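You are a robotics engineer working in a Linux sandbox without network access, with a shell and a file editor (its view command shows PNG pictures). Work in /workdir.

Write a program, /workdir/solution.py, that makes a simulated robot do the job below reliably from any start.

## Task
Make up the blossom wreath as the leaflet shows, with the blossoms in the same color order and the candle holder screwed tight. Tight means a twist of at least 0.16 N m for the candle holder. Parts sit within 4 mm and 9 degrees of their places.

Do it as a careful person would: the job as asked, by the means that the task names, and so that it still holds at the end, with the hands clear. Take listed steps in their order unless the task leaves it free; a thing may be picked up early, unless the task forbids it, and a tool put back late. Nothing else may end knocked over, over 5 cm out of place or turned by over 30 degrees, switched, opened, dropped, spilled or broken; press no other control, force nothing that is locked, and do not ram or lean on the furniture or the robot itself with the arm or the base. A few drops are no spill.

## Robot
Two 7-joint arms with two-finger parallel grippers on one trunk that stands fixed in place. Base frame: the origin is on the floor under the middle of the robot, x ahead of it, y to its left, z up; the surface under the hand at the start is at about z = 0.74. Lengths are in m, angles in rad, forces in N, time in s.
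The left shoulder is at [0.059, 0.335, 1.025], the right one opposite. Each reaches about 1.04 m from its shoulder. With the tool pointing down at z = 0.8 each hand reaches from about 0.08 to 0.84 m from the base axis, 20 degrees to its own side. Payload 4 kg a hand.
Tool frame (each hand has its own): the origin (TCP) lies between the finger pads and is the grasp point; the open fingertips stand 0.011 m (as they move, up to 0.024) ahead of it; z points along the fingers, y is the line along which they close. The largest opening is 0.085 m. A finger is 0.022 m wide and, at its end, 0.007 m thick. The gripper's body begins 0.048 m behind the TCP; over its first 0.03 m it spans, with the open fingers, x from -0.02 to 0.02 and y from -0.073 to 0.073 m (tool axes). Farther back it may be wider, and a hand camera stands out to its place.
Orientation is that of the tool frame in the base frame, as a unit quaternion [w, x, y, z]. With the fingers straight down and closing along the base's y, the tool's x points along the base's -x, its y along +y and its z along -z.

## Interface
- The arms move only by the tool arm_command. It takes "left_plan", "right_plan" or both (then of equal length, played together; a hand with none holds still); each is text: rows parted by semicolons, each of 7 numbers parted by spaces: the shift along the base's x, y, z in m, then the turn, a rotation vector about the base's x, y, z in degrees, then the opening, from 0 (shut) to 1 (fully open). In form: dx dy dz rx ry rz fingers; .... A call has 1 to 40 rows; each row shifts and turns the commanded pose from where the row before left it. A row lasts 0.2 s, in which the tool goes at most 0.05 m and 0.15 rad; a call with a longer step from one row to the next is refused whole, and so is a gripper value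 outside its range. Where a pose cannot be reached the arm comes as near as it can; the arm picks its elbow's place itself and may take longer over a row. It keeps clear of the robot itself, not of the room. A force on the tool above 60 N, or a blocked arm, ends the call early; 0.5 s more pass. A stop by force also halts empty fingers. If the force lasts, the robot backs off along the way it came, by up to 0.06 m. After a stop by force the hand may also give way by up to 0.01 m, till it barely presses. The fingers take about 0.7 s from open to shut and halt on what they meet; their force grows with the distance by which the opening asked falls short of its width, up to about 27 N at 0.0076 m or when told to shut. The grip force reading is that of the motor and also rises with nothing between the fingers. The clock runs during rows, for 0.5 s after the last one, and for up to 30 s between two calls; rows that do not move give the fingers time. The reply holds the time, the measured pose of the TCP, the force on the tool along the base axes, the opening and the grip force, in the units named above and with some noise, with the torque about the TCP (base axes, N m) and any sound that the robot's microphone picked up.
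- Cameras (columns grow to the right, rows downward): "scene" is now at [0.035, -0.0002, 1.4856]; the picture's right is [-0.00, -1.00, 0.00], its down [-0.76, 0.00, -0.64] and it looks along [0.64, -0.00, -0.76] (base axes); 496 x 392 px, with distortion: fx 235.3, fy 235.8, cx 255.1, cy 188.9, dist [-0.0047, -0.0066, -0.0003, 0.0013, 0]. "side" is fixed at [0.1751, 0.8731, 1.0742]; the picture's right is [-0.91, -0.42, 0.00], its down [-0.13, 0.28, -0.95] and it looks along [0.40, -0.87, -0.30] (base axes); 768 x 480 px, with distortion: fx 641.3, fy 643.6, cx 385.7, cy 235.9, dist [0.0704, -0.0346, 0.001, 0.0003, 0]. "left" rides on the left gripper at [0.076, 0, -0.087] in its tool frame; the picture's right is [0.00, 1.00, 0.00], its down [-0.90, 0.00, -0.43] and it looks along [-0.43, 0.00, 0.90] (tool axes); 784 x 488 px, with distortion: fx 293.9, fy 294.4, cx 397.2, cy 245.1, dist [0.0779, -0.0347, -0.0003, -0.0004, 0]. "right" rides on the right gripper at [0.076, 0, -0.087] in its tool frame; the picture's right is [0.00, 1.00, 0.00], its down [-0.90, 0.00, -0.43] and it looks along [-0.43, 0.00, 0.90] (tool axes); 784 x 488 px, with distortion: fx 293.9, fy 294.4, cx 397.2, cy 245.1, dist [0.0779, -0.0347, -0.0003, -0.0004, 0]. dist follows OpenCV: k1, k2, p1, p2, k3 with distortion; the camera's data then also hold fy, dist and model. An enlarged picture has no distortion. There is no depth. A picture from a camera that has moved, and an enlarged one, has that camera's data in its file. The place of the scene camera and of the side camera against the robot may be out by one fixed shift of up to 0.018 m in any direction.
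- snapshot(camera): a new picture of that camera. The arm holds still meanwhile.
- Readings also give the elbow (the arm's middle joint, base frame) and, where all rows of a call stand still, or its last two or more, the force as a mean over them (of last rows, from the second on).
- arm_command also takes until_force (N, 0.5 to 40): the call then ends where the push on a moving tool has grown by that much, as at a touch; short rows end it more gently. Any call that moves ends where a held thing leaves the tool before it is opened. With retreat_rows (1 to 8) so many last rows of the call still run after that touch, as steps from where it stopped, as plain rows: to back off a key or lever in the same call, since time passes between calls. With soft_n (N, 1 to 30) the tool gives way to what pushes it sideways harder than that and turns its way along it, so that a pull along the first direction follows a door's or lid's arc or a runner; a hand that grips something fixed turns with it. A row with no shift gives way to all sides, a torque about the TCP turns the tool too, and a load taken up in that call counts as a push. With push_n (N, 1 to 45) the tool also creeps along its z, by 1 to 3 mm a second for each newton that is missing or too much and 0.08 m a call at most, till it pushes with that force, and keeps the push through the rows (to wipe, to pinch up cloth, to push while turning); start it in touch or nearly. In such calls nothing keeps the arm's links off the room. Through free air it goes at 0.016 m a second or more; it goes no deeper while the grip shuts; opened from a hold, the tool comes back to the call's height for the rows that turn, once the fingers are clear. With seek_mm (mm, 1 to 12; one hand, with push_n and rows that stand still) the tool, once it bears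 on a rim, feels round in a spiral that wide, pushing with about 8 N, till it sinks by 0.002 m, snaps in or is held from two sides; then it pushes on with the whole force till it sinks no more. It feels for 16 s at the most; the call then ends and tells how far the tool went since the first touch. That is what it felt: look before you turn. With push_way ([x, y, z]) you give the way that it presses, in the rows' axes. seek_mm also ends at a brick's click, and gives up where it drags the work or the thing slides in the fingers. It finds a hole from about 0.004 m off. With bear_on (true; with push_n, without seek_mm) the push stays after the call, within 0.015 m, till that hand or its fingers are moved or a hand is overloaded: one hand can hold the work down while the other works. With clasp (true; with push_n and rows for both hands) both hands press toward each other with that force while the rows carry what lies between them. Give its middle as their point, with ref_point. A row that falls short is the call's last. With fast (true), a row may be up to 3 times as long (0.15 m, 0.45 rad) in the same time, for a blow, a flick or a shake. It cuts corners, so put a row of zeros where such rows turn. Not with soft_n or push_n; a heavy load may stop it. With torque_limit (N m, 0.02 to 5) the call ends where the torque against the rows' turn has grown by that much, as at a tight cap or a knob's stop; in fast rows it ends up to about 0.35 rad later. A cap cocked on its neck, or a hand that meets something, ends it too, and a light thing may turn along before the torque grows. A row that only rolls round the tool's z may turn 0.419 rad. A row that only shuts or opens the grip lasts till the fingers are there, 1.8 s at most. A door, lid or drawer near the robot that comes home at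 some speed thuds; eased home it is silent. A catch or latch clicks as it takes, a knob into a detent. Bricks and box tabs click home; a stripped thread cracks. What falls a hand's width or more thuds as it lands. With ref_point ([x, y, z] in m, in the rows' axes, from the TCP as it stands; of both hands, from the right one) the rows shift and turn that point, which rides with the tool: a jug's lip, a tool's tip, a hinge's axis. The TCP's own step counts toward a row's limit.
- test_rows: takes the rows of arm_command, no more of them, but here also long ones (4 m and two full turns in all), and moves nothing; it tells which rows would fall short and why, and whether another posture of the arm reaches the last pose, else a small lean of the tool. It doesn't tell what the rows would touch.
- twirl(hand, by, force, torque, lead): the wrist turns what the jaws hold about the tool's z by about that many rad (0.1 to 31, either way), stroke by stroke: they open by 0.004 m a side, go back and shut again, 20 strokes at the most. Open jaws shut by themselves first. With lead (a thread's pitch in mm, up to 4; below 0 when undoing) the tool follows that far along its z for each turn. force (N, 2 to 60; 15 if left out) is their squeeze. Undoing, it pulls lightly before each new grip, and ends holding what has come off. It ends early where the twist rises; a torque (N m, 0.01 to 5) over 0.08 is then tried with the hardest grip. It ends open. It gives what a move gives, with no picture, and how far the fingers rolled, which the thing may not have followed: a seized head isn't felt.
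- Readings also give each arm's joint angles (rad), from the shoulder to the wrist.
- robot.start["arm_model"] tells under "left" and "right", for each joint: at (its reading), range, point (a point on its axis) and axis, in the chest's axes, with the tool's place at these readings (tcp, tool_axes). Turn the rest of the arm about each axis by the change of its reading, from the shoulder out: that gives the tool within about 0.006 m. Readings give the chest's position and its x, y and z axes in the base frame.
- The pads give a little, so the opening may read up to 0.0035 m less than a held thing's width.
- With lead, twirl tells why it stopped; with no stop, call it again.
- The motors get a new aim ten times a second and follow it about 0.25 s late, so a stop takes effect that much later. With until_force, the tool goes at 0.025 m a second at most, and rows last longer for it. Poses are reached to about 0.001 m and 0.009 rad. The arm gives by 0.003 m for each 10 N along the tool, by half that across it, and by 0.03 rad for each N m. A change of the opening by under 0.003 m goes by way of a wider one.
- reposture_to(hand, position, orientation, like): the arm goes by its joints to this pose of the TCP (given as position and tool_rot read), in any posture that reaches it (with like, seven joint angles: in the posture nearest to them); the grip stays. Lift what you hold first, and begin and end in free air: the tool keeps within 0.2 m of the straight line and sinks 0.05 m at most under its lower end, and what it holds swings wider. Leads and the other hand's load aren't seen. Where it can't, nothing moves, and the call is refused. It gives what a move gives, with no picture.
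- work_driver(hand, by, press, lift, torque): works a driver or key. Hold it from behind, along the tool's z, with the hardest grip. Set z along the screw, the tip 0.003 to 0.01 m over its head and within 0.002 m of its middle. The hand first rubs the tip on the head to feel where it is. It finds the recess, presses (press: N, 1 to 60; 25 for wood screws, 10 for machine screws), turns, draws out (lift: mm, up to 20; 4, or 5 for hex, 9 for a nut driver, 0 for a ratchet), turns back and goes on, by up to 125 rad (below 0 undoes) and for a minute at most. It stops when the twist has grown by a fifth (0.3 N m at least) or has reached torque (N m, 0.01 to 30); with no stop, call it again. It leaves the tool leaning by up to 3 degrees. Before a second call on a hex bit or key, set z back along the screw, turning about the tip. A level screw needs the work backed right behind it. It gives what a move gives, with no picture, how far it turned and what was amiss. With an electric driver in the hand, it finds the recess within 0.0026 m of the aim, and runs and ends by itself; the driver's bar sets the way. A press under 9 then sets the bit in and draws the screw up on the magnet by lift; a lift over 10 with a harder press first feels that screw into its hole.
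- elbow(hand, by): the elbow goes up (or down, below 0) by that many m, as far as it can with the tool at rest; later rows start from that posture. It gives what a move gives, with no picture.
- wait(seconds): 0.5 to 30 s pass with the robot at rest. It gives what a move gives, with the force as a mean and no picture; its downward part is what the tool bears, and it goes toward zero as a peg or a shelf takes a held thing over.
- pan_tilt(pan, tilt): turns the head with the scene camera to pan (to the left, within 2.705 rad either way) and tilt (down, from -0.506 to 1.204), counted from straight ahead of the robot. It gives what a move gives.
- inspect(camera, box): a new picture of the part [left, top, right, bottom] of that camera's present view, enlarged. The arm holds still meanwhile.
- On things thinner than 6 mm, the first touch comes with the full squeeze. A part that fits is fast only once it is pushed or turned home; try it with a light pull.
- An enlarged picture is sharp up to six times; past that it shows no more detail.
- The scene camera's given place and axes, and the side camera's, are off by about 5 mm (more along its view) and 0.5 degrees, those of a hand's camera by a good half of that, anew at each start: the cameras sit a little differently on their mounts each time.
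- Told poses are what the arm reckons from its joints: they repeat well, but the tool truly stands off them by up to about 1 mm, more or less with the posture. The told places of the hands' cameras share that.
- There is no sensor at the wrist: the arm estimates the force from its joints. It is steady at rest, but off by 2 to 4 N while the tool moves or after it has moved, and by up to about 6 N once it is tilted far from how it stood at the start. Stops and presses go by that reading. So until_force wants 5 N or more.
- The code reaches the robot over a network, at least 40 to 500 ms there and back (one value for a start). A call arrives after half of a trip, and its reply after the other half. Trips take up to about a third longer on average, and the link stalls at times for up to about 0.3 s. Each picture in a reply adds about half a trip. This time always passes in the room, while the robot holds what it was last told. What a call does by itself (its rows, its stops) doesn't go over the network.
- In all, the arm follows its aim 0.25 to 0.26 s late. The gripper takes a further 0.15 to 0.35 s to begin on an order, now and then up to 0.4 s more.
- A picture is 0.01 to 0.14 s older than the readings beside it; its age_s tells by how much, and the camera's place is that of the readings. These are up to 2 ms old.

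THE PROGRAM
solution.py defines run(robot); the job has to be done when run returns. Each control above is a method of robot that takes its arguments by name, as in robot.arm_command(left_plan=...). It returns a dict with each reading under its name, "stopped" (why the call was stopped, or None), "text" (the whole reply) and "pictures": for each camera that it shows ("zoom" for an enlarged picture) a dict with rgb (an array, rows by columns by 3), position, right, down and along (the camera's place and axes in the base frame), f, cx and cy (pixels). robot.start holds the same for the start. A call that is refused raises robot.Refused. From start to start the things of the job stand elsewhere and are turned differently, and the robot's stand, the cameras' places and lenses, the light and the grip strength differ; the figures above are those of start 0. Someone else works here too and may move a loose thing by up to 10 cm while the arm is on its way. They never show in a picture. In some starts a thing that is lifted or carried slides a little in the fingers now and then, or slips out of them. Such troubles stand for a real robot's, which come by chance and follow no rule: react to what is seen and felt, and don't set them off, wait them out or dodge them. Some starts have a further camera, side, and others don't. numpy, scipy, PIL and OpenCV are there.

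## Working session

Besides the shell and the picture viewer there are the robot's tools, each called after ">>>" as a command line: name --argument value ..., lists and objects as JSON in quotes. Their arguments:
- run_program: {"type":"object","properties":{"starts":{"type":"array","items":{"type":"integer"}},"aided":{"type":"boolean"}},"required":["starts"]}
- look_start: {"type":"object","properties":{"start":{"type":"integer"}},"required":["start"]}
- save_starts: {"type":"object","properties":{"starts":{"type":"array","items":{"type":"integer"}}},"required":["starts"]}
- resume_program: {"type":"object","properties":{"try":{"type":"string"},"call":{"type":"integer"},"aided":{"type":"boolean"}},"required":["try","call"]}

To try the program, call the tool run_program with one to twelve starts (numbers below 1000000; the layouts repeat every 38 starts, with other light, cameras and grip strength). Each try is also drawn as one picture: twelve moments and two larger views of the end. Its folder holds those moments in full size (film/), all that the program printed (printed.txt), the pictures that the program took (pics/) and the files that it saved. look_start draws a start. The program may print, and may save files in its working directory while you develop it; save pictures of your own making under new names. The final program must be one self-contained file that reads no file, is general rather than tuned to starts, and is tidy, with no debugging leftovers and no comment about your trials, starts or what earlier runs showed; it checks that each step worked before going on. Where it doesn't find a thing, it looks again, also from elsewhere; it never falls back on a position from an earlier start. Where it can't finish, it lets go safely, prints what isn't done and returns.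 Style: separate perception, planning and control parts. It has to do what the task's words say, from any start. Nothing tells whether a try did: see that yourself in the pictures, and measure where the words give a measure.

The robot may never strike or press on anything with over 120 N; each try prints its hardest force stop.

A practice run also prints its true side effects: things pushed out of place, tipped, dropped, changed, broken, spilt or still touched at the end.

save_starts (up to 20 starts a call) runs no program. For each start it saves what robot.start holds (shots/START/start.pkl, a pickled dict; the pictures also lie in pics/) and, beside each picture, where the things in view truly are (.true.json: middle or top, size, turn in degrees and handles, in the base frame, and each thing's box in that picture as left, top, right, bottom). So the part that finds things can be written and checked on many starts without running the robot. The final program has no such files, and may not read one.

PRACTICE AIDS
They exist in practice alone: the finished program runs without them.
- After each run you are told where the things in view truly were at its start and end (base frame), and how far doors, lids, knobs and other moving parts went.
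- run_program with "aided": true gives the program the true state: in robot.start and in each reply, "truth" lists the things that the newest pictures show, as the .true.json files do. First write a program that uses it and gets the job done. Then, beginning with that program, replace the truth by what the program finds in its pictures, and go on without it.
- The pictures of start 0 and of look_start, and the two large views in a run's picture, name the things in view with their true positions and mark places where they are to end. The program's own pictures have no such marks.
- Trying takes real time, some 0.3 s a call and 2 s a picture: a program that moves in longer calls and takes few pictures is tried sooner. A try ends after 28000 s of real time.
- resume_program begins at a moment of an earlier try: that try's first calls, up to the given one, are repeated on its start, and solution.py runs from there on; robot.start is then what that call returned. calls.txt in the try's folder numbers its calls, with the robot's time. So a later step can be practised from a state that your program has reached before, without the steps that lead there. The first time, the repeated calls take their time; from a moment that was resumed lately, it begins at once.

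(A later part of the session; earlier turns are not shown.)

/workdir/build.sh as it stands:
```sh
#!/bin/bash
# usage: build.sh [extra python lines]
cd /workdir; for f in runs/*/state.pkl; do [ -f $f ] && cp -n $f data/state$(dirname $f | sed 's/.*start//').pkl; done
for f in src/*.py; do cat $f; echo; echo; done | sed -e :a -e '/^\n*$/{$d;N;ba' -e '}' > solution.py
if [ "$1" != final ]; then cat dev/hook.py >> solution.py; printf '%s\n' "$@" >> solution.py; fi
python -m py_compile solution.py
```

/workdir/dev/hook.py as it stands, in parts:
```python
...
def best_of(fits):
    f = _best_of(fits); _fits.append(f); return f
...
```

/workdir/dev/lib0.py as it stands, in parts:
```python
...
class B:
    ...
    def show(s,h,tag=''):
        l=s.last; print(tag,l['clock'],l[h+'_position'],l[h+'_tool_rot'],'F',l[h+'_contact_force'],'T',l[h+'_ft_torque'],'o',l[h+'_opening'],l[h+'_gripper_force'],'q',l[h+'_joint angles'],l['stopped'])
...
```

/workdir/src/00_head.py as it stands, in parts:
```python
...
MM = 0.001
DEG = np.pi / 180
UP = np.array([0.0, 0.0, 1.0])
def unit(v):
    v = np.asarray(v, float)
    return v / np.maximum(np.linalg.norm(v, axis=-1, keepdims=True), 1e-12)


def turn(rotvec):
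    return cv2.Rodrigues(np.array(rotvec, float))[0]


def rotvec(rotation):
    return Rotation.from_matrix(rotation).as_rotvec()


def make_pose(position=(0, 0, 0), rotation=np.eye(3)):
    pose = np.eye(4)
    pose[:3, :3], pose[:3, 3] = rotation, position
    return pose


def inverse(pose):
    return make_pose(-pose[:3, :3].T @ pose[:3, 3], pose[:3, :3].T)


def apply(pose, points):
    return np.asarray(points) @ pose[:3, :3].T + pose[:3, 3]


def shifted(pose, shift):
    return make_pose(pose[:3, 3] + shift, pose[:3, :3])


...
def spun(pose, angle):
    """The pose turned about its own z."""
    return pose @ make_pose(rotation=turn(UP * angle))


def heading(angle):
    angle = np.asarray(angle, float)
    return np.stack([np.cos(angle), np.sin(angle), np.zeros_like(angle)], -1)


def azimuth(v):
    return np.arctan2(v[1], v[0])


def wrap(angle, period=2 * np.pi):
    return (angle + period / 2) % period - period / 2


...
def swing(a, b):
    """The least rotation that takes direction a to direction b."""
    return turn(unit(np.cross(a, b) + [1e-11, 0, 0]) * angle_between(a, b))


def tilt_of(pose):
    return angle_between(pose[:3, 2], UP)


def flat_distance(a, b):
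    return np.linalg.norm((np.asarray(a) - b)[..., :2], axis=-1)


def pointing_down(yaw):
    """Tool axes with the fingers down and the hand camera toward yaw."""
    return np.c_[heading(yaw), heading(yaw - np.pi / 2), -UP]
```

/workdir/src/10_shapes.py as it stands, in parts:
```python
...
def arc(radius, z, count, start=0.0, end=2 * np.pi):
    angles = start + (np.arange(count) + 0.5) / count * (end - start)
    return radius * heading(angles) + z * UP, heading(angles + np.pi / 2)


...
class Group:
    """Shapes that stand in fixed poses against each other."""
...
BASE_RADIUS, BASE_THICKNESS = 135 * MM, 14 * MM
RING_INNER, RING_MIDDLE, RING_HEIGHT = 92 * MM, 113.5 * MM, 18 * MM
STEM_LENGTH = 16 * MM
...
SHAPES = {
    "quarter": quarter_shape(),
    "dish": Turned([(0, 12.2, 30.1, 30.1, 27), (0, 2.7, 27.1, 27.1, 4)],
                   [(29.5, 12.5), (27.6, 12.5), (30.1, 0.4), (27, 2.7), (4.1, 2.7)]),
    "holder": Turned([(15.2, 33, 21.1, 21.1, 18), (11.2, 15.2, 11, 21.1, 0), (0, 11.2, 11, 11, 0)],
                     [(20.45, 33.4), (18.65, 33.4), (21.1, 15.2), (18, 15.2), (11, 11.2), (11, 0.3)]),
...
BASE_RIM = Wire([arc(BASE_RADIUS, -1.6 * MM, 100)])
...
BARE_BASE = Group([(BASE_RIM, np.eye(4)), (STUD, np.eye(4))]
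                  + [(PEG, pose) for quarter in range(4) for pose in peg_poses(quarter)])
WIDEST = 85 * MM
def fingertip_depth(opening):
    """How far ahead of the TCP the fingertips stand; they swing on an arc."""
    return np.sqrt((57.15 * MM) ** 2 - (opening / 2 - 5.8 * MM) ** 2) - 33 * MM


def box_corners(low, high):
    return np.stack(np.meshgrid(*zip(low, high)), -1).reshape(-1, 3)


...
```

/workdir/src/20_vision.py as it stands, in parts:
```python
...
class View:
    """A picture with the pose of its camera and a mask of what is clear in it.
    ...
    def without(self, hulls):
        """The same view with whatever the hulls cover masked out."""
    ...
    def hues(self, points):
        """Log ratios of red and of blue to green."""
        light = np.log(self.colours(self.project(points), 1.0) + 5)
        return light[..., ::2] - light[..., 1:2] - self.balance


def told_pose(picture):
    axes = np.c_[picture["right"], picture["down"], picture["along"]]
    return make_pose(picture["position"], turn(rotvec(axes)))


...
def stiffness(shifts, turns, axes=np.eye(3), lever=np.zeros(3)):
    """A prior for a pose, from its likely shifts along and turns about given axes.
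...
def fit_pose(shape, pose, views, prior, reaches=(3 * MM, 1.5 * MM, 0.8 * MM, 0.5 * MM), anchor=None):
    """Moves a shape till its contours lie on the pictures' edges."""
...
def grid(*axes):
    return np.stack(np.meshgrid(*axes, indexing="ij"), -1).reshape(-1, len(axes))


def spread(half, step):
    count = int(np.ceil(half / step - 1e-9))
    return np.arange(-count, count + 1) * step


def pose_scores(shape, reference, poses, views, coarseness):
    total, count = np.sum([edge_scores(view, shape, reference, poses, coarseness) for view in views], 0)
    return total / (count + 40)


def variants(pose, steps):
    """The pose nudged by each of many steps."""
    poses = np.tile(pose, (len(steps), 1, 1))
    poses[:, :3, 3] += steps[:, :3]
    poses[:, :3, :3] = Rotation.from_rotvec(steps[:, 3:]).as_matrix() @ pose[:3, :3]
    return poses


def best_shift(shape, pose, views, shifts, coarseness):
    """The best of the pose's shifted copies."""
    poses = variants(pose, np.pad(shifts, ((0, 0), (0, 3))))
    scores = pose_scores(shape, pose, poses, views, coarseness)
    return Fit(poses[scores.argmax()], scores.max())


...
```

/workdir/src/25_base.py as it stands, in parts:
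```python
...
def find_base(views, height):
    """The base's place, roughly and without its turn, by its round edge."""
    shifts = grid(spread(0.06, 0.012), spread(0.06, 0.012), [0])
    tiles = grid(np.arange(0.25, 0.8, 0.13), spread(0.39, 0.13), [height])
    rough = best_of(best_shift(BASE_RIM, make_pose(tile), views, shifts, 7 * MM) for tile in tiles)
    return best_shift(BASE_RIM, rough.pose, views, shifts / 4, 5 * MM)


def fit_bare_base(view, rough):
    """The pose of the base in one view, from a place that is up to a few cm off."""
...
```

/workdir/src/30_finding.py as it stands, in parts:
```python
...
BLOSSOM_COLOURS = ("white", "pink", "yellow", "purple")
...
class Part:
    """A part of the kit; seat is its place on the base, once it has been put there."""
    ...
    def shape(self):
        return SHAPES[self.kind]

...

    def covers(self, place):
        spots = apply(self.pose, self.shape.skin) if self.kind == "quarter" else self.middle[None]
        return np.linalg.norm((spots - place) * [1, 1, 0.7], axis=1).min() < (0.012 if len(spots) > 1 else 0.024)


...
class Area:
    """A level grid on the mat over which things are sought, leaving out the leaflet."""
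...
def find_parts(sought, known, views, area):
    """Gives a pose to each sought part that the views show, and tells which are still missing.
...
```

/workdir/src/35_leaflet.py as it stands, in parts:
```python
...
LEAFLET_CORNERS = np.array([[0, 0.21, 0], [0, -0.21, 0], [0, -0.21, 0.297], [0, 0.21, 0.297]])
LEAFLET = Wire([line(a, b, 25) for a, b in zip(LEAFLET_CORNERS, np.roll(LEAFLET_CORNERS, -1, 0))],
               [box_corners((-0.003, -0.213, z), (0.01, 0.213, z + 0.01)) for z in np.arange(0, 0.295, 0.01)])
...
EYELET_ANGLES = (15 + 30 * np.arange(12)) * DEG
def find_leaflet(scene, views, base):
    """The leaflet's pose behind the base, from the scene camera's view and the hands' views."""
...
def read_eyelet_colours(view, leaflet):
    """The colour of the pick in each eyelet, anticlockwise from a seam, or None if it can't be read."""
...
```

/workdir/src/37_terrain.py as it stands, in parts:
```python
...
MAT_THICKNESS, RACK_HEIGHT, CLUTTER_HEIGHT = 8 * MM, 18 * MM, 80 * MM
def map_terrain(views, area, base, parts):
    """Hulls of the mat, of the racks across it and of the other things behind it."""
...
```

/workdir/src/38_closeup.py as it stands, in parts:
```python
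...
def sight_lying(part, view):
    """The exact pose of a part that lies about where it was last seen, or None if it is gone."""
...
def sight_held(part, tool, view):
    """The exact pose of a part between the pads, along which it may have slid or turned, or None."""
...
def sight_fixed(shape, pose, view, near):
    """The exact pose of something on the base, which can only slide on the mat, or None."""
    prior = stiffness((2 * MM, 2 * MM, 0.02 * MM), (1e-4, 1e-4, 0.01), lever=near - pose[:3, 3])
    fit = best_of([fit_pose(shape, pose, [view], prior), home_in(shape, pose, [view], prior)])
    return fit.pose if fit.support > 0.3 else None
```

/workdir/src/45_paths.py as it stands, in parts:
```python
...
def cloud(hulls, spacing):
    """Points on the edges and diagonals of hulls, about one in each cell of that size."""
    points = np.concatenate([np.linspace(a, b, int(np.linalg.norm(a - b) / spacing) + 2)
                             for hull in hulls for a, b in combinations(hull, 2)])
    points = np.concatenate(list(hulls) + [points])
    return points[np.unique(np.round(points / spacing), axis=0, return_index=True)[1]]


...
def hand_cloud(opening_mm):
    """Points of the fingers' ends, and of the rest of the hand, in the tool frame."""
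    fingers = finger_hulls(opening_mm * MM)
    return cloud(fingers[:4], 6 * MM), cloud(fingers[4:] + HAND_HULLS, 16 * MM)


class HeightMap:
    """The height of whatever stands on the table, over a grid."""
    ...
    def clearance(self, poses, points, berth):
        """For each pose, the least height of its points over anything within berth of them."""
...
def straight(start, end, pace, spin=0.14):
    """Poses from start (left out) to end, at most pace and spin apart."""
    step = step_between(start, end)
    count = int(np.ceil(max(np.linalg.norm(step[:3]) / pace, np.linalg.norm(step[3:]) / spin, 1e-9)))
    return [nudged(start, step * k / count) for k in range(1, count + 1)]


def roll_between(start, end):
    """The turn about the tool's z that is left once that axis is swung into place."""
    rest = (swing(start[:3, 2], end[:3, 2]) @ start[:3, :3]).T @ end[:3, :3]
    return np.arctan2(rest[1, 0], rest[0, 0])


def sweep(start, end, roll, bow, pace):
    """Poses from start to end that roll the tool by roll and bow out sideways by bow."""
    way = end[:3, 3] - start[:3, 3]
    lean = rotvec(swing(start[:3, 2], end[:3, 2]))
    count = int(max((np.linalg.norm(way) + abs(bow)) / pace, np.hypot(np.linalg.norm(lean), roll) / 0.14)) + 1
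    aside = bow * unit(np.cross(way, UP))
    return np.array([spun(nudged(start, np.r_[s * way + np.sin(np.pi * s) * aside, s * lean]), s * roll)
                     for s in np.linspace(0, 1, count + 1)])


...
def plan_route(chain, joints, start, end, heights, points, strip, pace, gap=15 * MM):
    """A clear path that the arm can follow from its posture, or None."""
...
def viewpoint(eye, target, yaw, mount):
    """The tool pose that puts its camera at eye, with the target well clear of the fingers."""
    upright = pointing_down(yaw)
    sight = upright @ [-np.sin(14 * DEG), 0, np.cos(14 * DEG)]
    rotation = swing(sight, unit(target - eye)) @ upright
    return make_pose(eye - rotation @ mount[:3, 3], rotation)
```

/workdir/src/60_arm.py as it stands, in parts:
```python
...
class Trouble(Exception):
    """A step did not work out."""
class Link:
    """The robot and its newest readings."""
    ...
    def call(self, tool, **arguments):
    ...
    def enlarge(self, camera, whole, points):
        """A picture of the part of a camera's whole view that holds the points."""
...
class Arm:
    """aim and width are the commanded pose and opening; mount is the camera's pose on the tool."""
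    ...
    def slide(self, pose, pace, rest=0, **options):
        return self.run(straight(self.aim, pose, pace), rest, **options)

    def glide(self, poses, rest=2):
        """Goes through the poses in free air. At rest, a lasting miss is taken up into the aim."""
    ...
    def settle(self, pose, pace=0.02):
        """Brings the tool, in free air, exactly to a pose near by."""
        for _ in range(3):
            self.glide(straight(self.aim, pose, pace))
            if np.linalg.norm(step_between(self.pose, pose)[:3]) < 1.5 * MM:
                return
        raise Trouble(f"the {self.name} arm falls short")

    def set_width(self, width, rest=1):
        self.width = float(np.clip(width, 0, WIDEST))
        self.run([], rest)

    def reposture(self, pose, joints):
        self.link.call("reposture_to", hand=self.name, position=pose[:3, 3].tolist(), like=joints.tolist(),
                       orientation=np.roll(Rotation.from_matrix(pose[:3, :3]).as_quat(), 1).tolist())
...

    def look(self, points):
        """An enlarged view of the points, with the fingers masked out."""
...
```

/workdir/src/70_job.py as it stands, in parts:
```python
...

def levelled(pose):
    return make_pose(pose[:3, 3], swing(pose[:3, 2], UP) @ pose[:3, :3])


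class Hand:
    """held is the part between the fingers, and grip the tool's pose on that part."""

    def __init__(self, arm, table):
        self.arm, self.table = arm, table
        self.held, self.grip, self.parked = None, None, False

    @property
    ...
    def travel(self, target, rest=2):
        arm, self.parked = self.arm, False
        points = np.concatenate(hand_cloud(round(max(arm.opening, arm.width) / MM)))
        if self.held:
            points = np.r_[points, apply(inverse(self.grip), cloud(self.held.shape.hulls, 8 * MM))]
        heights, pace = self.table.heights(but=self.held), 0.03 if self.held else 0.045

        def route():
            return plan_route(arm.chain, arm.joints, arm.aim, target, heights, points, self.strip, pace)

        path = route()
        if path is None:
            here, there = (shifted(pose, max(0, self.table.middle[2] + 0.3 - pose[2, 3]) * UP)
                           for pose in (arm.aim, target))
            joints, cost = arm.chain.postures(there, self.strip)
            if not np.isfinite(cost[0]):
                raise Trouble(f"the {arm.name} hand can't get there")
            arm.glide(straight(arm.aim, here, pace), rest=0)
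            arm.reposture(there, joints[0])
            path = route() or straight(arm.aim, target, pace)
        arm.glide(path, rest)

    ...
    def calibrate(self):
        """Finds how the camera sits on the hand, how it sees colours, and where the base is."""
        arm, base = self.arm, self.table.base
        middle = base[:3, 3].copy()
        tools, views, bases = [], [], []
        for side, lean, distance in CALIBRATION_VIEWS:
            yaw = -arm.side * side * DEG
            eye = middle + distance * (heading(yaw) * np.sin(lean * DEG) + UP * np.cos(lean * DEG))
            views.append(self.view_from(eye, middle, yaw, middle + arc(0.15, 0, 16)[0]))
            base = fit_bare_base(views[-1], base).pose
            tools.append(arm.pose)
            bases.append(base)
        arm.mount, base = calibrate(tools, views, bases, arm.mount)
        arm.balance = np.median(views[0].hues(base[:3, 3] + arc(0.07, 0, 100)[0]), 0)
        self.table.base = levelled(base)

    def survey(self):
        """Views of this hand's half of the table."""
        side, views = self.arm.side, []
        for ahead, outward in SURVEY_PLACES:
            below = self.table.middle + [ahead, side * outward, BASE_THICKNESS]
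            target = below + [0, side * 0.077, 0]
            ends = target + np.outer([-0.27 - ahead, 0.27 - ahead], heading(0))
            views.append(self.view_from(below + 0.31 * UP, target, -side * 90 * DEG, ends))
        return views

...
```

```bash
cd /workdir && python - <<'E'
s=open('src/00_head.py').read()
s=s.replace('''def flat_distance(''','''def levelled(pose):
    return make_pose(pose[:3, 3], swing(pose[:3, 2], UP) @ pose[:3, :3])


def roll_between(start, end):
    """The turn about a pose's z that is left once that axis is swung into place."""
    rest = (swing(start[:3, 2], end[:3, 2]) @ start[:3, :3]).T @ end[:3, :3]
    return np.arctan2(rest[1, 0], rest[0, 0])


def flat_distance(''')
open('src/00_head.py','w').write(s)
s=open('src/45_paths.py').read()
a=s.index('def roll_between'); b=s.index('def sweep')
open('src/45_paths.py','w').write(s[:a]+s[b:])
s=open('src/30_finding.py').read()
s=s.replace('''    def covers(self, place):''','''    def box(self, margin):
        points = np.concatenate(self.hulls)
        return box_corners(points.min(0) - [margin, margin, 0], points.max(0) + [margin, margin, 0])

    def covers(self, place):''')
open('src/30_finding.py','w').write(s)
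s=open('src/60_arm.py').read()
s=s.replace('''    def set_width(''','''    def twirl(self, angle, torque):
        """Screws in (or out) by up to that angle. Tells how far, and whether the torque was reached."""
        reply = self.link.call("twirl", hand=self.name, by=angle, torque=torque, lead=np.sign(angle) * PITCH / MM)
        self.aim, self.width = self.pose, min(self.opening, WIDEST)
        return abs(reply["fingers rolled"]), "torque asked for" in (reply["stopped"] or "")

    def set_width(''')
open('src/60_arm.py','w').write(s)
s=open('src/38_closeup.py').read()
s+='''

def sight_moved(shape, base, view):
    """The pose of the base, with the shape that is built on it, after it has been pushed, or None."""
    rough = [best_shift(BASE_RIM, shifted(base, z * UP), [view], grid(*[spread(0.12, 5 * MM)] * 2, [0]), 3 * MM).pose
             for z in (0, RING_HEIGHT)]
    steps = grid(*[spread(6 * MM, 3 * MM)] * 2, [0], [0], [0], spread(44 * DEG, 1.5 * DEG))
    fits = []
    for pose in rough:
        poses = variants(shifted(pose, (base[2, 3] - pose[2, 3]) * UP), steps)
        for best in np.argsort(-pose_scores(shape, pose, poses, [view], 2 * MM))[:4]:
            fits.append(fit_pose(shape, poses[best], [view], stiffness((0.01, 0.01, 0.02 * MM), (1e-4, 1e-4, 0.1))))
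    return best_of(fits).pose if best_of(fits).support > 0.3 else None
'''
open('src/38_closeup.py','w').write(s)
E
cat > src/50_plan.py <<'E'
# =============================================================================
# Planning: the order of work, and the grips
# =============================================================================

KIT = ([("quarter", "green")] * 4 + [("dish", "brass"), ("holder", "brass"), ("candle", "white")]
       + [("blossom", colour) for colour in BLOSSOM_COLOURS[::-1]] * 2 + [("leaf", "green")] * 4 + [("glass", "clear")])
DISH_FLOOR, CUP_FLOOR = 2.7 * MM, 15.2 * MM
# The holder's thread: its pitch, its length, and the torque to which it is tightened.
PITCH, THREAD_LENGTH, TIGHT = 1 * MM, 3 * MM, 0.26


@dataclass
class Handling:
    """How a kind of part is gripped and put in.

    width is its size between the pads, low the height of the fingertips on it, and depth
    how far it goes down from the first possible touch to its seat.
    """
    width: float
    low: float
    depth: float

    @property
    def open_width(self):
        return self.width + 13 * MM


HANDLING = {kind: Handling(*np.array(sizes) * MM) for kind, sizes in {
    "quarter": (43.5, 4.0, 17.4), "dish": (60.2, 3.0, 13.0), "holder": (42.2, 16.0, 10.3), "leaf": (13.7, 25.5, 16.0),
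    "blossom": (12.4, 35.0, 16.0), "candle": (34.0, 34.0, 18.2), "glass": (52.4, 88.0, 96.0)}.items()}


@dataclass(eq=False)
class Step:
    """A part that is to go onto its seat, given in the frame of the base."""
    kind: str
    colour: str
    seat: np.ndarray

    def __str__(self):
        return f"{self.colour} {self.kind}"


def steps_of_leaflet(eyelet_colours):
    """The leaflet's steps in their order."""
    def on_ring(angle, z):
        return make_pose(RING_MIDDLE * heading(angle) + z * UP, turn(UP * angle))

    def picks(kind, colour):
        return [Step(kind, colour, on_ring(angle, RING_HEIGHT - STEM_LENGTH))
                for angle, wanted in zip(EYELET_ANGLES, eyelet_colours) if wanted == colour]

    return ([Step("quarter", "green", on_ring(angle * DEG, 0)) for angle in (315, 45, 225, 135)]
            + [Step("dish", "brass", np.eye(4)), Step("holder", "brass", make_pose(DISH_FLOOR * UP))]
            + picks("leaf", "green") + [step for colour in BLOSSOM_COLOURS for step in picks("blossom", colour)]
            + [Step("candle", "white", make_pose((DISH_FLOOR + CUP_FLOOR) * UP)),
               Step("glass", "clear", make_pose(DISH_FLOOR * UP))])


class Table:
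    """All that is known of the things on the table. lost tells where missing parts last were."""

    def __init__(self, base):
        self.base, self.leaflet, self.terrain = base, None, None
        self.parts, self.lost = [Part(kind, colour) for kind, colour in KIT], {}
        self.middle = base[:3, 3] - BASE_THICKNESS * UP

    def known(self, but=None):
        return [part for part in self.parts if part.pose is not None and part is not but]

    def missing(self):
        return [part for part in self.parts if part.pose is None]

    def seated(self, *kinds):
        return [part for part in self.parts if part.kind in kinds and part.seat is not None]

    def loose(self, step):
        """The known parts that could serve for a step."""
        return [part for part in self.known() if str(part) == str(step) and part.seat is None]

    def lose(self, part):
        self.lost[part] = part.middle
        part.pose = part.seat = None

    def sits(self, part, seat):
        """Whether a part sits on a seat. The holder may still stand on top of its thread."""
        off = inverse(self.base @ seat) @ part.pose
        turned = np.linalg.norm(rotvec(off[:3, :3])) if part.kind == "quarter" else tilt_of(off)
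        return (flat_distance(off[:3, 3], 0) < 3 * MM and turned < 6 * DEG
                and abs(off[2, 3]) < 2.5 * MM + (part.kind == "holder") * THREAD_LENGTH)

    def strip(self, side):
        """The least and the greatest y for an arm's elbow and wrist: over its own half of the table."""
        return sorted(self.middle[1] + side * np.array([-0.2, 0.53]))

    def area(self, middle, halves):
        return Area(middle, halves, self.middle[2], self.leaflet)

    def heights(self, but=None):
        hulls = [hull for part in self.known(but) for hull in part.hulls]
        hulls += [apply(self.base, arc(BASE_RADIUS, 0, 48)[0])]
        hulls += [apply(self.base @ pose, hull) for shape, pose in BARE_BASE.members for hull in shape.hulls]
        if self.leaflet is not None:
            hulls += [apply(self.leaflet, hull) for hull in LEAFLET.hulls]
        if self.terrain is None:
            return HeightMap(self.middle[2] + SHAPES["glass"].height, hulls)
        return HeightMap(self.middle[2] - MAT_THICKNESS, hulls + self.terrain)

    def built(self):
        """The shape of the ring as far as it is built, with the pegs and the stud that still show."""
        covered = [part.seat[:3, 3] for part in self.seated("quarter", "dish")]
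        return Group([(part.shape, part.seat) for part in self.seated("quarter")]
                     + [(shape, pose) for shape, pose in BARE_BASE.members[1:]
                        if all(flat_distance(pose[:3, 3], place) > 0.04 for place in covered)])

    def host(self, step):
        """The shape, in the frame of the base, by which a step's seat is found."""
        kind = {"leaf": "quarter", "blossom": "quarter", "candle": "holder", "glass": "dish"}.get(step.kind)
        hosts = sorted(self.seated(kind), key=lambda part: flat_distance(part.seat[:3, 3], step.seat[:3, 3]))
        return Group([(hosts[0].shape, hosts[0].seat)]) if hosts else self.built()

    def move_base(self, base):
        for part in self.seated(*SHAPES):
            part.pose = spun(base @ part.seat, roll_between(self.base @ part.seat, part.pose))
        self.base = base


def hand_on(kind, spin, lean=0.0, higher=0.0):
    """The tool's pose on a part. spin is the camera's side; lean raises that side of the hand.

    A leaning hand takes a pick's knob with the pads' lower corners, clear of its crown.
    A quarter is taken where its sides lie square to the fingers.
    """
    handling, rotation = HANDLING[kind], pointing_down(spin) @ turn([0, lean, 0])
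    tip = fingertip_depth(handling.width)
    if kind in ("leaf", "blossom"):
        side = 1 if lean < 0 else -1
        on_tool = [side * 11 * MM, 0, tip]
        on_part = side * np.interp(abs(lean), (0, 25 * DEG), (11 * MM, 3.5 * MM)) * heading(spin)
    else:
        corner = 9 * MM * np.cos(lean) + 11.5 * MM * abs(np.sin(lean))
        on_tool, on_part = [0, 0, tip - 9 * MM], max(9 * MM, corner + 2.5 * MM - handling.low) * UP
    if kind == "quarter":
        on_part += RING_MIDDLE * (heading(wrap(spin - 90 * DEG, np.pi)) - heading(0))
    return make_pose(on_part + (handling.low + higher) * UP - rotation @ on_tool, rotation)


def backed_off(tool, distance):
    return shifted(tool, -distance * tool[:3, 2])


class Planner:
    """Chooses poses for one arm, as it now stands, that keep clear of all but one part."""

    def __init__(self, table, chain, joints, side, part=None):
        self.table, self.chain, self.joints, self.side, self.part = table, chain, joints, side, part
        self.heights = table.heights(but=part)

    def costs(self, tools, width):
        """How awkward it is for the hand, opened so wide, to come to each tool pose; inf where it can't."""
        tools, strip = np.array(tools), self.table.strip(self.side)
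        before = np.array([backed_off(tool, 0.08) for tool in tools])
        fingers, body = hand_cloud(round(width / MM))
        cost = 1.5 * (1 + tools[:, 2, 2])
        for berth, weight in ((3 * MM, np.inf), (6 * MM, 0.8), (12 * MM, 0.3), (21 * MM, 0.1)):
            tight = ((self.heights.clearance(tools, fingers, berth) < 1.2 * MM)
                     | (self.heights.clearance(tools, body, 2 * berth) < 2 * berth))
            cost[tight] += weight
        free = np.isfinite(cost) & (self.heights.clearance(before, body, 6 * MM) > 6 * MM)
        cost[~free] = np.inf
        if free.any():
            postures, strain = self.chain.postures(tools[free], strip)
            cost[free] += strain + 0.06 * abs(postures[:, 6] - self.joints[6])
            cost[free] += self.chain.postures(before[free], strip)[1]
        return cost

    def best(self, tools, width):
        costs = self.costs(tools, width)
        return tools[costs.argmin()] if np.isfinite(costs.min()) else None

    def grip(self, seat):
        """The tool's pose on the part that serves best both to take it and to seat it, and its cost."""
        part, width = self.part, HANDLING[self.part.kind].open_width
        tipped, is_round = tilt_of(part.pose) > 20 * DEG, part.kind != "quarter"
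        if is_round:
            spins, off_centre = np.arange(0, 360, 15) * DEG + tipped * azimuth(part.pose[2, :3]), 0
        else:
            spins = np.add.outer([90, 270], range(-30, 31, 10)).ravel() * DEG
            off_centre = 3 * abs(np.cos(spins))
        best, least = None, 12.0
        for lean, higher in grid([0, 10, -10, 18, -18, 26, -26, 35, -35, 45, 55], [0, 1.5, 3]) * [DEG, MM]:
            extra = (1.2 if tipped else 4) * abs(lean) + 0.2 * (lean < 0) + 0.6 * higher / MM
            if extra < least:
                grips = np.array([hand_on(part.kind, spin, lean, higher) for spin in spins])
                cost = extra + off_centre + self.costs(part.pose @ grips, width)
                if cost.min() < least:
                    at_seat = self.costs(self.table.base @ seat @ grips, width)
                    cost += at_seat.min() if is_round else at_seat
                if cost.min() < least:
                    best, least = grips[cost.argmin()], cost.min()
        return best, least

    def placing(self, seat, grip):
        """The best tool pose that has the part, gripped so, on its seat, or None."""
        spins = np.arange(0, 360, 360 if self.part.kind == "quarter" else 15) * DEG
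        return self.best([spun(self.table.base @ seat, spin) @ grip for spin in spins],
                         HANDLING[self.part.kind].open_width)

    def holding_down(self):
        """A pose of the shut hand just over the ring, leaning well away from its middle, or None."""
        tools = []
        for angle, camera in grid(self.side * np.arange(45, 140, 15) * DEG, [-90 * DEG, 90 * DEG]):
            rotation = turn(40 * DEG * heading(angle + 90 * DEG)) @ pointing_down(angle + camera)
            tip = self.table.base[:3, 3] + (BASE_RADIUS - 11 * MM) * heading(angle) + (RING_HEIGHT + 10 * MM) * UP
            tools.append(backed_off(make_pose(tip, rotation), fingertip_depth(0)))
        return self.best(tools, 0)
E
cat > src/70_hand.py <<'E'
# =============================================================================
# Control: one hand's work at the table
# =============================================================================

# The camera's side, its lean and its distance for the views that calibrate it.
CALIBRATION_VIEWS = ((170, 14, 0.30), (140, 38, 0.31), (80, -12, 0.28), (-10, 14, 0.26))
# Ahead and outward from the base: the places over which a hand looks at its half of the table.
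FIRST_SURVEY = ((0.07, 0), (-0.07, 0), (-0.07, 0.19), (0.07, 0.19), (0.07, 0.38), (-0.07, 0.38))
SECOND_SURVEY = ((0.13, -0.04), (0, 0.08), (-0.11, 0.1), (-0.09, 0.28), (0.14, 0.14), (0.14, 0.32), (0, 0.42))
TOUCH = 9


class Hand:
    """held is the part between the fingers, grip the tool's pose on it, and source where it was taken."""

    def __init__(self, arm, table):
        self.arm, self.table, self.parked = arm, table, False
        self.held = self.grip = self.source = None

    def planner(self, part=None):
        return Planner(self.table, self.arm.chain, self.arm.joints, self.arm.side, part)

    # ----- moving

    def travel(self, target, rest=2):
        arm, strip, self.parked = self.arm, self.table.strip(self.arm.side), False
        points = np.concatenate(hand_cloud(round(max(arm.opening, arm.width) / MM)))
        if self.held:
            points = np.r_[points, apply(inverse(self.grip), cloud(self.held.shape.hulls, 8 * MM))]
        heights, pace = self.table.heights(but=self.held), 0.03 if self.held else 0.045

        def route():
            return plan_route(arm.chain, arm.joints, arm.aim, target, heights, points, strip, pace)

        path = route()
        if path is None:
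            here, there = (shifted(pose, max(0, self.table.middle[2] + 0.3 - pose[2, 3]) * UP)
                           for pose in (arm.aim, target))
            joints, cost = arm.chain.postures(there, strip)
            if not np.isfinite(cost[0]):
                raise Trouble(f"the {arm.name} hand can't get there")
            arm.glide(straight(arm.aim, here, pace), rest=0)
            arm.reposture(there, joints[0])
            path = route() or straight(arm.aim, target, pace)
        arm.glide(path, rest)

    def park(self):
        if not self.parked:
            side, middle = self.arm.side, self.table.middle
            self.travel(make_pose([0.40, middle[1] + side * 0.42, middle[2] + 0.3], pointing_down(-side * 90 * DEG)), 0)
            self.parked = True

    def rise(self, height):
        self.arm.glide(straight(self.arm.aim, shifted(self.arm.aim, height * UP), 8 * MM), rest=0)

    # ----- looking

    def view_from(self, eye, target, yaw, points):
        self.travel(viewpoint(eye, target, yaw, self.arm.mount))
        return self.arm.look(points)

    def calibrate(self):
        """Finds how the camera sits on the hand, how it sees colours, and where the base is."""
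        arm, base = self.arm, self.table.base
        middle = base[:3, 3].copy()
        tools, views, bases = [], [], []
        for side, lean, distance in CALIBRATION_VIEWS:
            yaw = -arm.side * side * DEG
            eye = middle + distance * (heading(yaw) * np.sin(lean * DEG) + UP * np.cos(lean * DEG))
            views.append(self.view_from(eye, middle, yaw, middle + arc(0.15, 0, 16)[0]))
            base = fit_bare_base(views[-1], base).pose
            tools.append(arm.pose)
            bases.append(base)
        arm.mount, base = calibrate(tools, views, bases, arm.mount)
        arm.balance += np.median(views[0].hues(base[:3, 3] + arc(0.07, 0, 100)[0]), 0)
        self.table.base, self.table.middle = levelled(base), base[:3, 3] - BASE_THICKNESS * UP

    def survey(self, places):
        """Views of this hand's half of the table."""
        side, views = self.arm.side, []
        for ahead, outward in places:
            below = self.table.middle + [ahead, side * outward, BASE_THICKNESS]
            target = below + [0, side * 0.077, 0]
            ends = target + np.outer([-0.27 - ahead, 0.27 - ahead], heading(0))
            views.append(self.view_from(below + 0.31 * UP, target, -side * 90 * DEG, ends))
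        return views

    def views_round(self, place, radius):
        """Views from three sides of what lies within a radius of a place."""
        side, middle = self.arm.side, self.table.middle
        target = np.r_[place[:2], middle[2] + 0.02]
        above = middle + np.clip(target - middle, (-0.06, -0.36, 0.3), (0.06, 0.36, 0.3))
        for offset in ((0.07, -0.06), (-0.07, -0.06), (0, 0.04)):
            yield self.view_from(above + np.r_[offset, 0] * [1, side, 0], target, -side * 90 * DEG,
                                 target + arc(radius, 0, 12)[0])

    def look_at(self, points, *parts):
        """A close view with the picks masked out that could be mistaken for those parts, or hide them."""
        others = [other for other in self.table.seated("leaf", "blossom", "candle") if other not in parts]
        return self.arm.look(points).without(hull for other in others for hull in other.hulls)

    def examine(self, part):
        """Takes the exact pose of a part under the hand."""
        pose = sight_lying(part, self.look_at(part.box(0.02), part))
        if pose is None:
            self.table.lose(part)
            raise Trouble(f"the {part} is not where it should be")
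        part.pose = pose

    def find_base_again(self):
        table = self.table
        for view in self.views_round(table.base[:3, 3], 0.22):
            if self.held:
                self.held.pose = self.arm.pose @ inverse(self.grip)
            base = sight_moved(table.built(), table.base, view.without(self.held.hulls if self.held else ()))
            if base is not None:
                return table.move_base(base)
        raise Trouble("the base is not to be seen")

    # ----- handling

    def grips(self, part):
        return abs(self.arm.opening - HANDLING[part.kind].width + 1.5 * MM) < 4.5 * MM

    def take(self, part, grip):
        arm, handling, expected = self.arm, HANDLING[part.kind], part.pose
        arm.width = handling.open_width
        self.travel(backed_off(expected @ grip, 0.075))
        self.examine(part)
        if part.kind != "quarter":
            grip = spun(np.eye(4), roll_between(part.pose, expected)) @ grip
        tool = part.pose @ grip
        if flat_distance(part.pose[:3, 3], expected[:3, 3]) > 8 * MM:
            raise Trouble(f"the {part} has moved")
        arm.settle(backed_off(tool, 0.05 if part.kind == "candle" else 0.03))
        met = arm.slide(tool, 4 * MM, until_force=TOUCH)
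        if not met:
            arm.set_width(handling.width - 12 * MM, rest=2)
        if met or not self.grips(part):
            self.let_go(part)
            raise Trouble(f"the fingers did not get round the {part}")
        self.held, self.grip, self.source = part, grip, tool
        way = part.pose[:3, 2] if tilt_of(part.pose) < 20 * DEG else UP
        arm.glide(straight(arm.aim, shifted(arm.aim, 0.022 * way), 6 * MM), rest=0)

    def let_go(self, part):
        self.arm.set_width(HANDLING[part.kind].open_width, rest=2)
        self.held = None
        self.arm.glide(straight(self.arm.aim, backed_off(self.arm.aim, 0.075), 0.015))

    def line_up(self, step):
        """Looks at the held part over its seat, and gives the tool's pose with the part seated."""
        arm, table, part = self.arm, self.table, self.held
        tool = self.planner(part).placing(shifted(step.seat, 2 * MM * UP), self.grip)
        if tool is None:
            self.put_back()
            raise Trouble(f"the {part} can't be seated as it is held")
        seat = table.base @ step.seat
        aside = 0.045 * seat[:3, 0] if step.kind == "quarter" else 0.03 * unit(tool[:3, 0] * [1, 1, 0])
        self.travel(shifted(tool, (HANDLING[step.kind].depth + 0.03) * UP - aside))
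        if not self.grips(part):
            raise Trouble(f"the {part} has slipped from the fingers")
        part.pose = arm.pose @ inverse(self.grip)
        reach = BASE_RADIUS if step.kind in ("dish", "holder") else 0.035
        view = self.look_at(np.r_[part.box(0.005), apply(seat, arc(reach, 0.015, 8)[0])], part)
        held = sight_held(part, arm.pose, view)
        if held is not None:
            part.pose, self.grip = held, inverse(held) @ arm.pose
        base = sight_fixed(table.host(step), table.base, view.without(part.hulls), seat[:3, 3])
        if base is None:
            self.find_base_again()
            raise Trouble(f"the seat of the {part} was not where it should be")
        table.move_base(base)
        seat = base @ step.seat
        return spun(seat, (step.kind != "quarter") * roll_between(seat, part.pose)) @ self.grip

    def put(self, step, aside):
        """Lowers the held part onto its seat, or that much aside of it, lets go and looks at it."""
        arm, part, depth = self.arm, self.held, HANDLING[step.kind].depth
        tool = shifted(self.line_up(step), aside)
        arm.glide(straight(arm.aim, shifted(tool, (depth + 0.025) * UP), 0.02))
        arm.settle(shifted(tool, (depth + 3 * MM) * UP))
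        arm.slide(shifted(tool, -5 * MM * UP), 2.5 * MM, until_force=TOUCH)
        part.pose = arm.pose @ inverse(self.grip)
        if arm.pose[2, 3] - tool[2, 3] > 3 * MM + (part.kind == "holder") * THREAD_LENGTH and self.grips(part):
            self.rise(tool[2, 3] + depth + 0.01 - arm.pose[2, 3])
            raise Trouble(f"the {part} did not go in")
        part.pose = shifted(tool, -aside) @ inverse(self.grip)
        self.let_go(part)
        self.examine(part)

    def put_back(self):
        """Sets the held part down where it was taken."""
        part = self.held
        self.travel(shifted(self.source, 0.035 * UP))
        self.arm.slide(shifted(self.source, -3 * MM * UP), 2.5 * MM, until_force=6)
        part.pose = self.arm.pose @ inverse(self.grip)
        self.let_go(part)

    def recover(self):
        """After a trouble: notices a part that is no longer between the fingers."""
        part = self.held
        if part:
            self.arm.run([], rest=4)
            part.pose = self.arm.pose @ inverse(self.grip)
            if not self.grips(part):
                self.table.lose(part)
                self.let_go(part)

    def hold_base_down(self):
        """Presses on the ring with the shut fingers, where there is room for it."""
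        arm, tool = self.arm, self.planner().holding_down()
        if tool is not None:
            arm.width = 0.0
            self.travel(tool)
            arm.slide(shifted(tool, -0.015 * UP), 2.5 * MM, until_force=TOUCH)
            arm.slide(shifted(arm.aim, -4 * MM * UP), 2 * MM)

    def come_onto(self, holder, seat):
        """Brings the open, upright fingers round the holder on its stud."""
        arm, tool = self.arm, self.planner(holder).placing(shifted(seat, MM * UP), hand_on("holder", 0))
        if tool is None:
            raise Trouble("the holder is out of reach")
        arm.width = HANDLING["holder"].open_width
        self.travel(backed_off(tool, 0.04))
        if arm.slide(tool, 4 * MM, until_force=TOUCH):
            self.rise(0.05)
            raise Trouble("the fingers did not get round the holder")

    def screw_home(self):
        """Turns the holder till it has twice withstood the torque. Tells how far it went."""
        total, was_tight = 0.0, False
        for _ in range(6):
            rolled, tight = self.arm.twirl(2.0 if was_tight else 31.0, TIGHT)
            if tight and was_tight and rolled < 0.3:
                return total
            total, was_tight = total + rolled, tight
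        raise Trouble("the holder does not come tight")
E
rm src/70_job.py; cat > src/80_job.py <<'E'
# =============================================================================
# Control: the whole job
# =============================================================================

TRIES = 9


class Job:
    def __init__(self, robot):
        self.link = Link(robot)
        pictures = [picture for camera, picture in robot.start["pictures"].items() if camera != "side"]
        self.table = Table(find_base([View(picture, told_pose(picture)) for picture in pictures], 0.76).pose)
        self.hands = [Hand(Arm(self.link, name), self.table) for name in ("left", "right")]
        self.steps = []

    def undone(self):
        return [step for step in self.steps if not any(part.seat is step.seat for part in self.table.parts)]

    def hand_for(self, place):
        return self.hands[int(place[1] < self.table.middle[1])]

    def alone(self, hand):
        """Gets the other hand out of this one's way."""
        for other in self.hands:
            if other is not hand:
                other.park()
        return hand

    def study_table(self):
        """Calibrates the cameras, reads the leaflet, and finds the parts and what else is in the way."""
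        table, views = self.table, []
        for hand in self.hands:
            self.alone(hand).calibrate()
            views += hand.survey(FIRST_SURVEY)
        self.alone(None)
        picture = self.link.call("snapshot", camera="scene")["pictures"]["scene"]
        scene = View(picture, told_pose(picture))
        table.leaflet = find_leaflet(scene, views[:4] + views[6:10], table.base).pose
        picture = self.link.enlarge("scene", scene, apply(table.leaflet, LEAFLET_CORNERS))
        self.steps = steps_of_leaflet(read_eyelet_colours(View(picture, told_pose(picture)), table.leaflet))
        area = table.area(table.middle, (0.3, 0.56))
        find_parts(table.parts, [], views, area)
        table.terrain = map_terrain(views, area, table.base, table.known())
        self.search_table()

    def search_table(self):
        """Looks over the whole table for the parts that are missing."""
        table = self.table
        if table.missing():
            views = [view for hand in self.hands for view in self.alone(hand).survey(SECOND_SURVEY)]
            find_parts(table.missing(), table.known(), views, table.area(table.middle, (0.32, 0.6)))

    def search_lost(self):
        """Looks for lost parts round the places where they last were."""
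        table = self.table
        while table.lost:
            part, place = table.lost.popitem()
            views = list(self.alone(self.hand_for(place)).views_round(place, 0.17))
            if find_parts([part], table.known(), views, table.area(place, (0.2, 0.2))):
                self.search_table()

    def fetch(self, step):
        """Takes the handiest part for a step, and gives the hand that holds it."""
        table = self.table
        if not table.loose(step):
            self.search_table()
        options = [(*self.hand_for(part.middle).planner(part).grip(step.seat), part) for part in table.loose(step)]
        if not options:
            raise Trouble(f"no {step} is to be seen")
        grip, _, part = min(options, key=lambda option: option[1])
        if grip is None:
            table.lose(part)
            raise Trouble(f"the {part} can't be gripped as it lies")
        hand = self.alone(self.hand_for(part.middle))
        hand.take(part, grip)
        return hand

    def screw_on(self, holder, seat):
        """One hand keeps the base from turning while the other screws the holder tight."""
        worker, helper = sorted(self.hands, key=lambda hand: hand.parked)
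        worker.come_onto(holder, seat)
        try:
            helper.hold_base_down()
            turned = worker.screw_home()
        finally:
            helper.rise(0.03)
            helper.park()
            worker.let_go(holder)
        worker.examine(holder)
        proud = (inverse(self.table.base @ seat) @ holder.pose)[2, 3]
        if min(proud, THREAD_LENGTH - turned / (2 * np.pi) * PITCH) > THREAD_LENGTH / 2:
            worker.come_onto(holder, seat)
            worker.arm.twirl(-turned - np.pi, 2 * TIGHT)
            worker.let_go(holder)
            raise Trouble("the holder jammed on its thread")

    def attempt(self, step, aside):
        table = self.table

        def sitting():
            return [part for part in table.loose(step) if table.sits(part, step.seat)]

        holding = [hand for hand in self.hands if hand.held]
        if not holding:
            self.search_lost()
        if holding or not sitting():
            (holding[0] if holding else self.fetch(step)).put(step, aside)
        if not sitting():
            raise Trouble(f"the {step} does not sit right")
        part = sitting()[0]
        if step.kind == "holder":
            self.screw_on(part, step.seat)
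        part.seat = step.seat

    def do(self, step):
        """Does a step. Later tries feel for the seat a little to one side."""
        for count in range(TRIES):
            try:
                return self.attempt(step, (count > 2) * 0.8 * MM * heading(2.4 * count))
            except Trouble as trouble:
                print(f"{step}: {trouble}")
                for hand in self.hands:
                    hand.recover()
        raise Trouble(f"the {step} could not be put in its place")

    def clear_hands(self):
        for hand in self.hands:
            try:
                if hand.held:
                    hand.put_back()
                hand.park()
            except Trouble as trouble:
                print(f"The {hand.arm.name} hand is not clear: {trouble}")


def run(robot):
    job = Job(robot)
    try:
        job.study_table()
        for step in job.steps:
            job.do(step)
    except Trouble as trouble:
        print(f"Stopped: {trouble}")
    job.clear_hands()
    undone = ", ".join(map(str, job.undone())) if job.steps else "the whole wreath"
    print(f"Not done: {undone}" if undone else "The wreath is made up.")
E
./build.sh
```

```text
(no output)
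```

>>> run_program --starts '[4,6]'

```text
start 4: the program ran to its end; ended at 321 s after 188 calls; force stops 0; side effects: none; picture: runs/019_start4/film.png
truly, at the start (base frame, m): wreath base middle [0.465, -0.05, 0.764], turned -90.0 degrees; ring quarter middle [0.338, 0.275, 0.757], turned 0.0 degrees; ring quarter middle [0.414, 0.275, 0.757], turned 0.0 degrees; ring quarter middle [0.49, 0.275, 0.757], turned 0.0 degrees; ring quarter middle [0.566, 0.275, 0.757], turned 0.0 degrees; blossom pick middle [0.286, -0.123, 0.77], turned -174.0 degrees; leaf pick middle [0.31, -0.358, 0.767], turned 34.0 degrees; blossom pick middle [0.43, -0.504, 0.762], turned -104.0 degrees; blossom pick middle [0.527, -0.521, 0.762], turned -34.0 degrees; leaf pick middle [0.413, -0.254, 0.769], turned 26.0 degrees; blossom pick middle [0.49, -0.255, 0.772], turned 55.0 degrees; blossom pick middle [0.49, -0.34, 0.772], turned 84.0 degrees; leaf pick middle [0.569, -0.252, 0.769], turned 113.0 degrees; blossom pick middle [0.305, -0.508, 0.762], turned -115.0 degrees; blossom pick middle [0.49, -0.425, 0.772], turned 171.0 degrees; leaf pick middle [0.567, -0.341, 0.769], turned -160.0 degrees
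truly, at the end (base frame, m): wreath base middle [0.465, -0.05, 0.764], turned -90.0 degrees; ring quarter middle [0.537, 0.021, 0.771], turned 45.0 degrees; ring quarter middle [0.395, -0.121, 0.771], turned -135.0 degrees; ring quarter middle [0.536, -0.122, 0.771], turned -45.0 degrees; ring quarter middle [0.395, 0.02, 0.771], turned 135.0 degrees; blossom pick middle [0.286, -0.123, 0.77], turned -174.0 degrees; leaf pick middle [0.31, -0.358, 0.767], turned 34.0 degrees; blossom pick middle [0.43, -0.504, 0.762], turned -104.0 degrees; blossom pick middle [0.527, -0.521, 0.762], turned -34.0 degrees; leaf pick middle [0.413, -0.254, 0.769], turned 26.0 degrees; blossom pick middle [0.49, -0.255, 0.772], turned 55.0 degrees; blossom pick middle [0.49, -0.34, 0.772], turned 84.0 degrees; leaf pick middle [0.569, -0.252, 0.769], turned 113.0 degrees; blossom pick middle [0.305, -0.508, 0.762], turned -115.0 degrees; blossom pick middle [0.49, -0.425, 0.772], turned 171.0 degrees; leaf pick middle [0.567, -0.341, 0.769], turned -160.0 degrees
green quarter: the fingers did not get round the green quarter
green quarter: the green quarter is not where it should be
brass dish: the brass dish did not go in
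brass dish: the brass dish did not go in
brass dish: the brass dish did not go in
brass dish: the brass dish did not go in
brass holder: the brass holder did not go in
brass holder: the brass holder did not go in
brass holder: the brass holder did not go in
brass holder: the brass holder did not go in
brass holder: the brass holder did not go in
brass holder: the brass holder did not go in
brass holder: the brass holder did not go in
brass holder: the brass holder did not go in
brass holder: the brass holder did not go in
Stopped: the brass holder could not be put in its place
Not done: brass holder, green leaf, green leaf, green leaf, green leaf, white blossom, white blossom, pink blossom, pink blossom, yellow blossom, yellow blossom, purple blossom, purple blossom, white candle, clear glass

start 6: the program ran to its end; ended at 758 s after 342 calls; force stops 0; side effects: none; picture: runs/019_start6/film.png
truly, at the start (base frame, m): wreath base middle [0.475, -0.047, 0.764], turned -90.0 degrees; ring quarter middle [0.338, 0.275, 0.757], turned 0.0 degrees; ring quarter middle [0.414, 0.275, 0.757], turned 0.0 degrees; ring quarter middle [0.49, 0.275, 0.757], turned 0.0 degrees; ring quarter middle [0.566, 0.275, 0.757], turned 0.0 degrees; blossom pick middle [0.336, -0.231, 0.763], turned -13.0 degrees; leaf pick middle [0.332, -0.343, 0.769], turned -61.0 degrees; blossom pick middle [0.41, -0.425, 0.772], turned -32.0 degrees; blossom pick middle [0.596, -0.503, 0.762], turned 44.0 degrees; leaf pick middle [0.413, -0.254, 0.769], turned 26.0 degrees; blossom pick middle [0.49, -0.255, 0.772], turned 55.0 degrees; blossom pick middle [0.47, -0.518, 0.762], turned -177.0 degrees; leaf pick middle [0.569, -0.252, 0.769], turned 113.0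 degrees; blossom pick middle [0.314, -0.453, 0.77], turned 42.0 degrees; blossom pick middle [0.49, -0.425, 0.772], turned 171.0 degrees; leaf pick middle [0.594, -0.361, 0.765], turned 44.0 degrees
truly, at the end (base frame, m): wreath base middle [0.473, -0.048, 0.764], turned -89.0 degrees; ring quarter middle [0.401, 0.022, 0.771], turned 136.0 degrees; ring quarter middle [0.542, 0.025, 0.771], turned 46.0 degrees; ring quarter middle [0.545, -0.117, 0.771], turned -44.0 degrees; ring quarter middle [0.403, -0.12, 0.771], turned -134.0 degrees; blossom pick middle [0.504, -0.156, 0.786], turned 91.0 degrees; leaf pick middle [0.559, -0.126, 0.783], turned 4.0 degrees; blossom pick middle [0.363, -0.02, 0.786], turned 62.0 degrees; blossom pick middle [0.363, -0.079, 0.786], turned 121.0 degrees; leaf pick middle [0.392, 0.035, 0.783], turned 77.0 degrees; blossom pick middle [0.5, 0.064, 0.786], turned 91.0 degrees; blossom pick middle [0.442, 0.061, 0.786], turned -89.0 degrees; leaf pick middle [0.552, 0.038, 0.783], turned 89.0 degrees; blossom pick middle [0.584, -0.075, 0.786], turned 121.0 degrees; blossom pick middle [0.582, -0.016, 0.786], turned -119.0 degrees; leaf pick middle [0.396, -0.132, 0.783], turned -44.0 degrees
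The wreath is made up.
```

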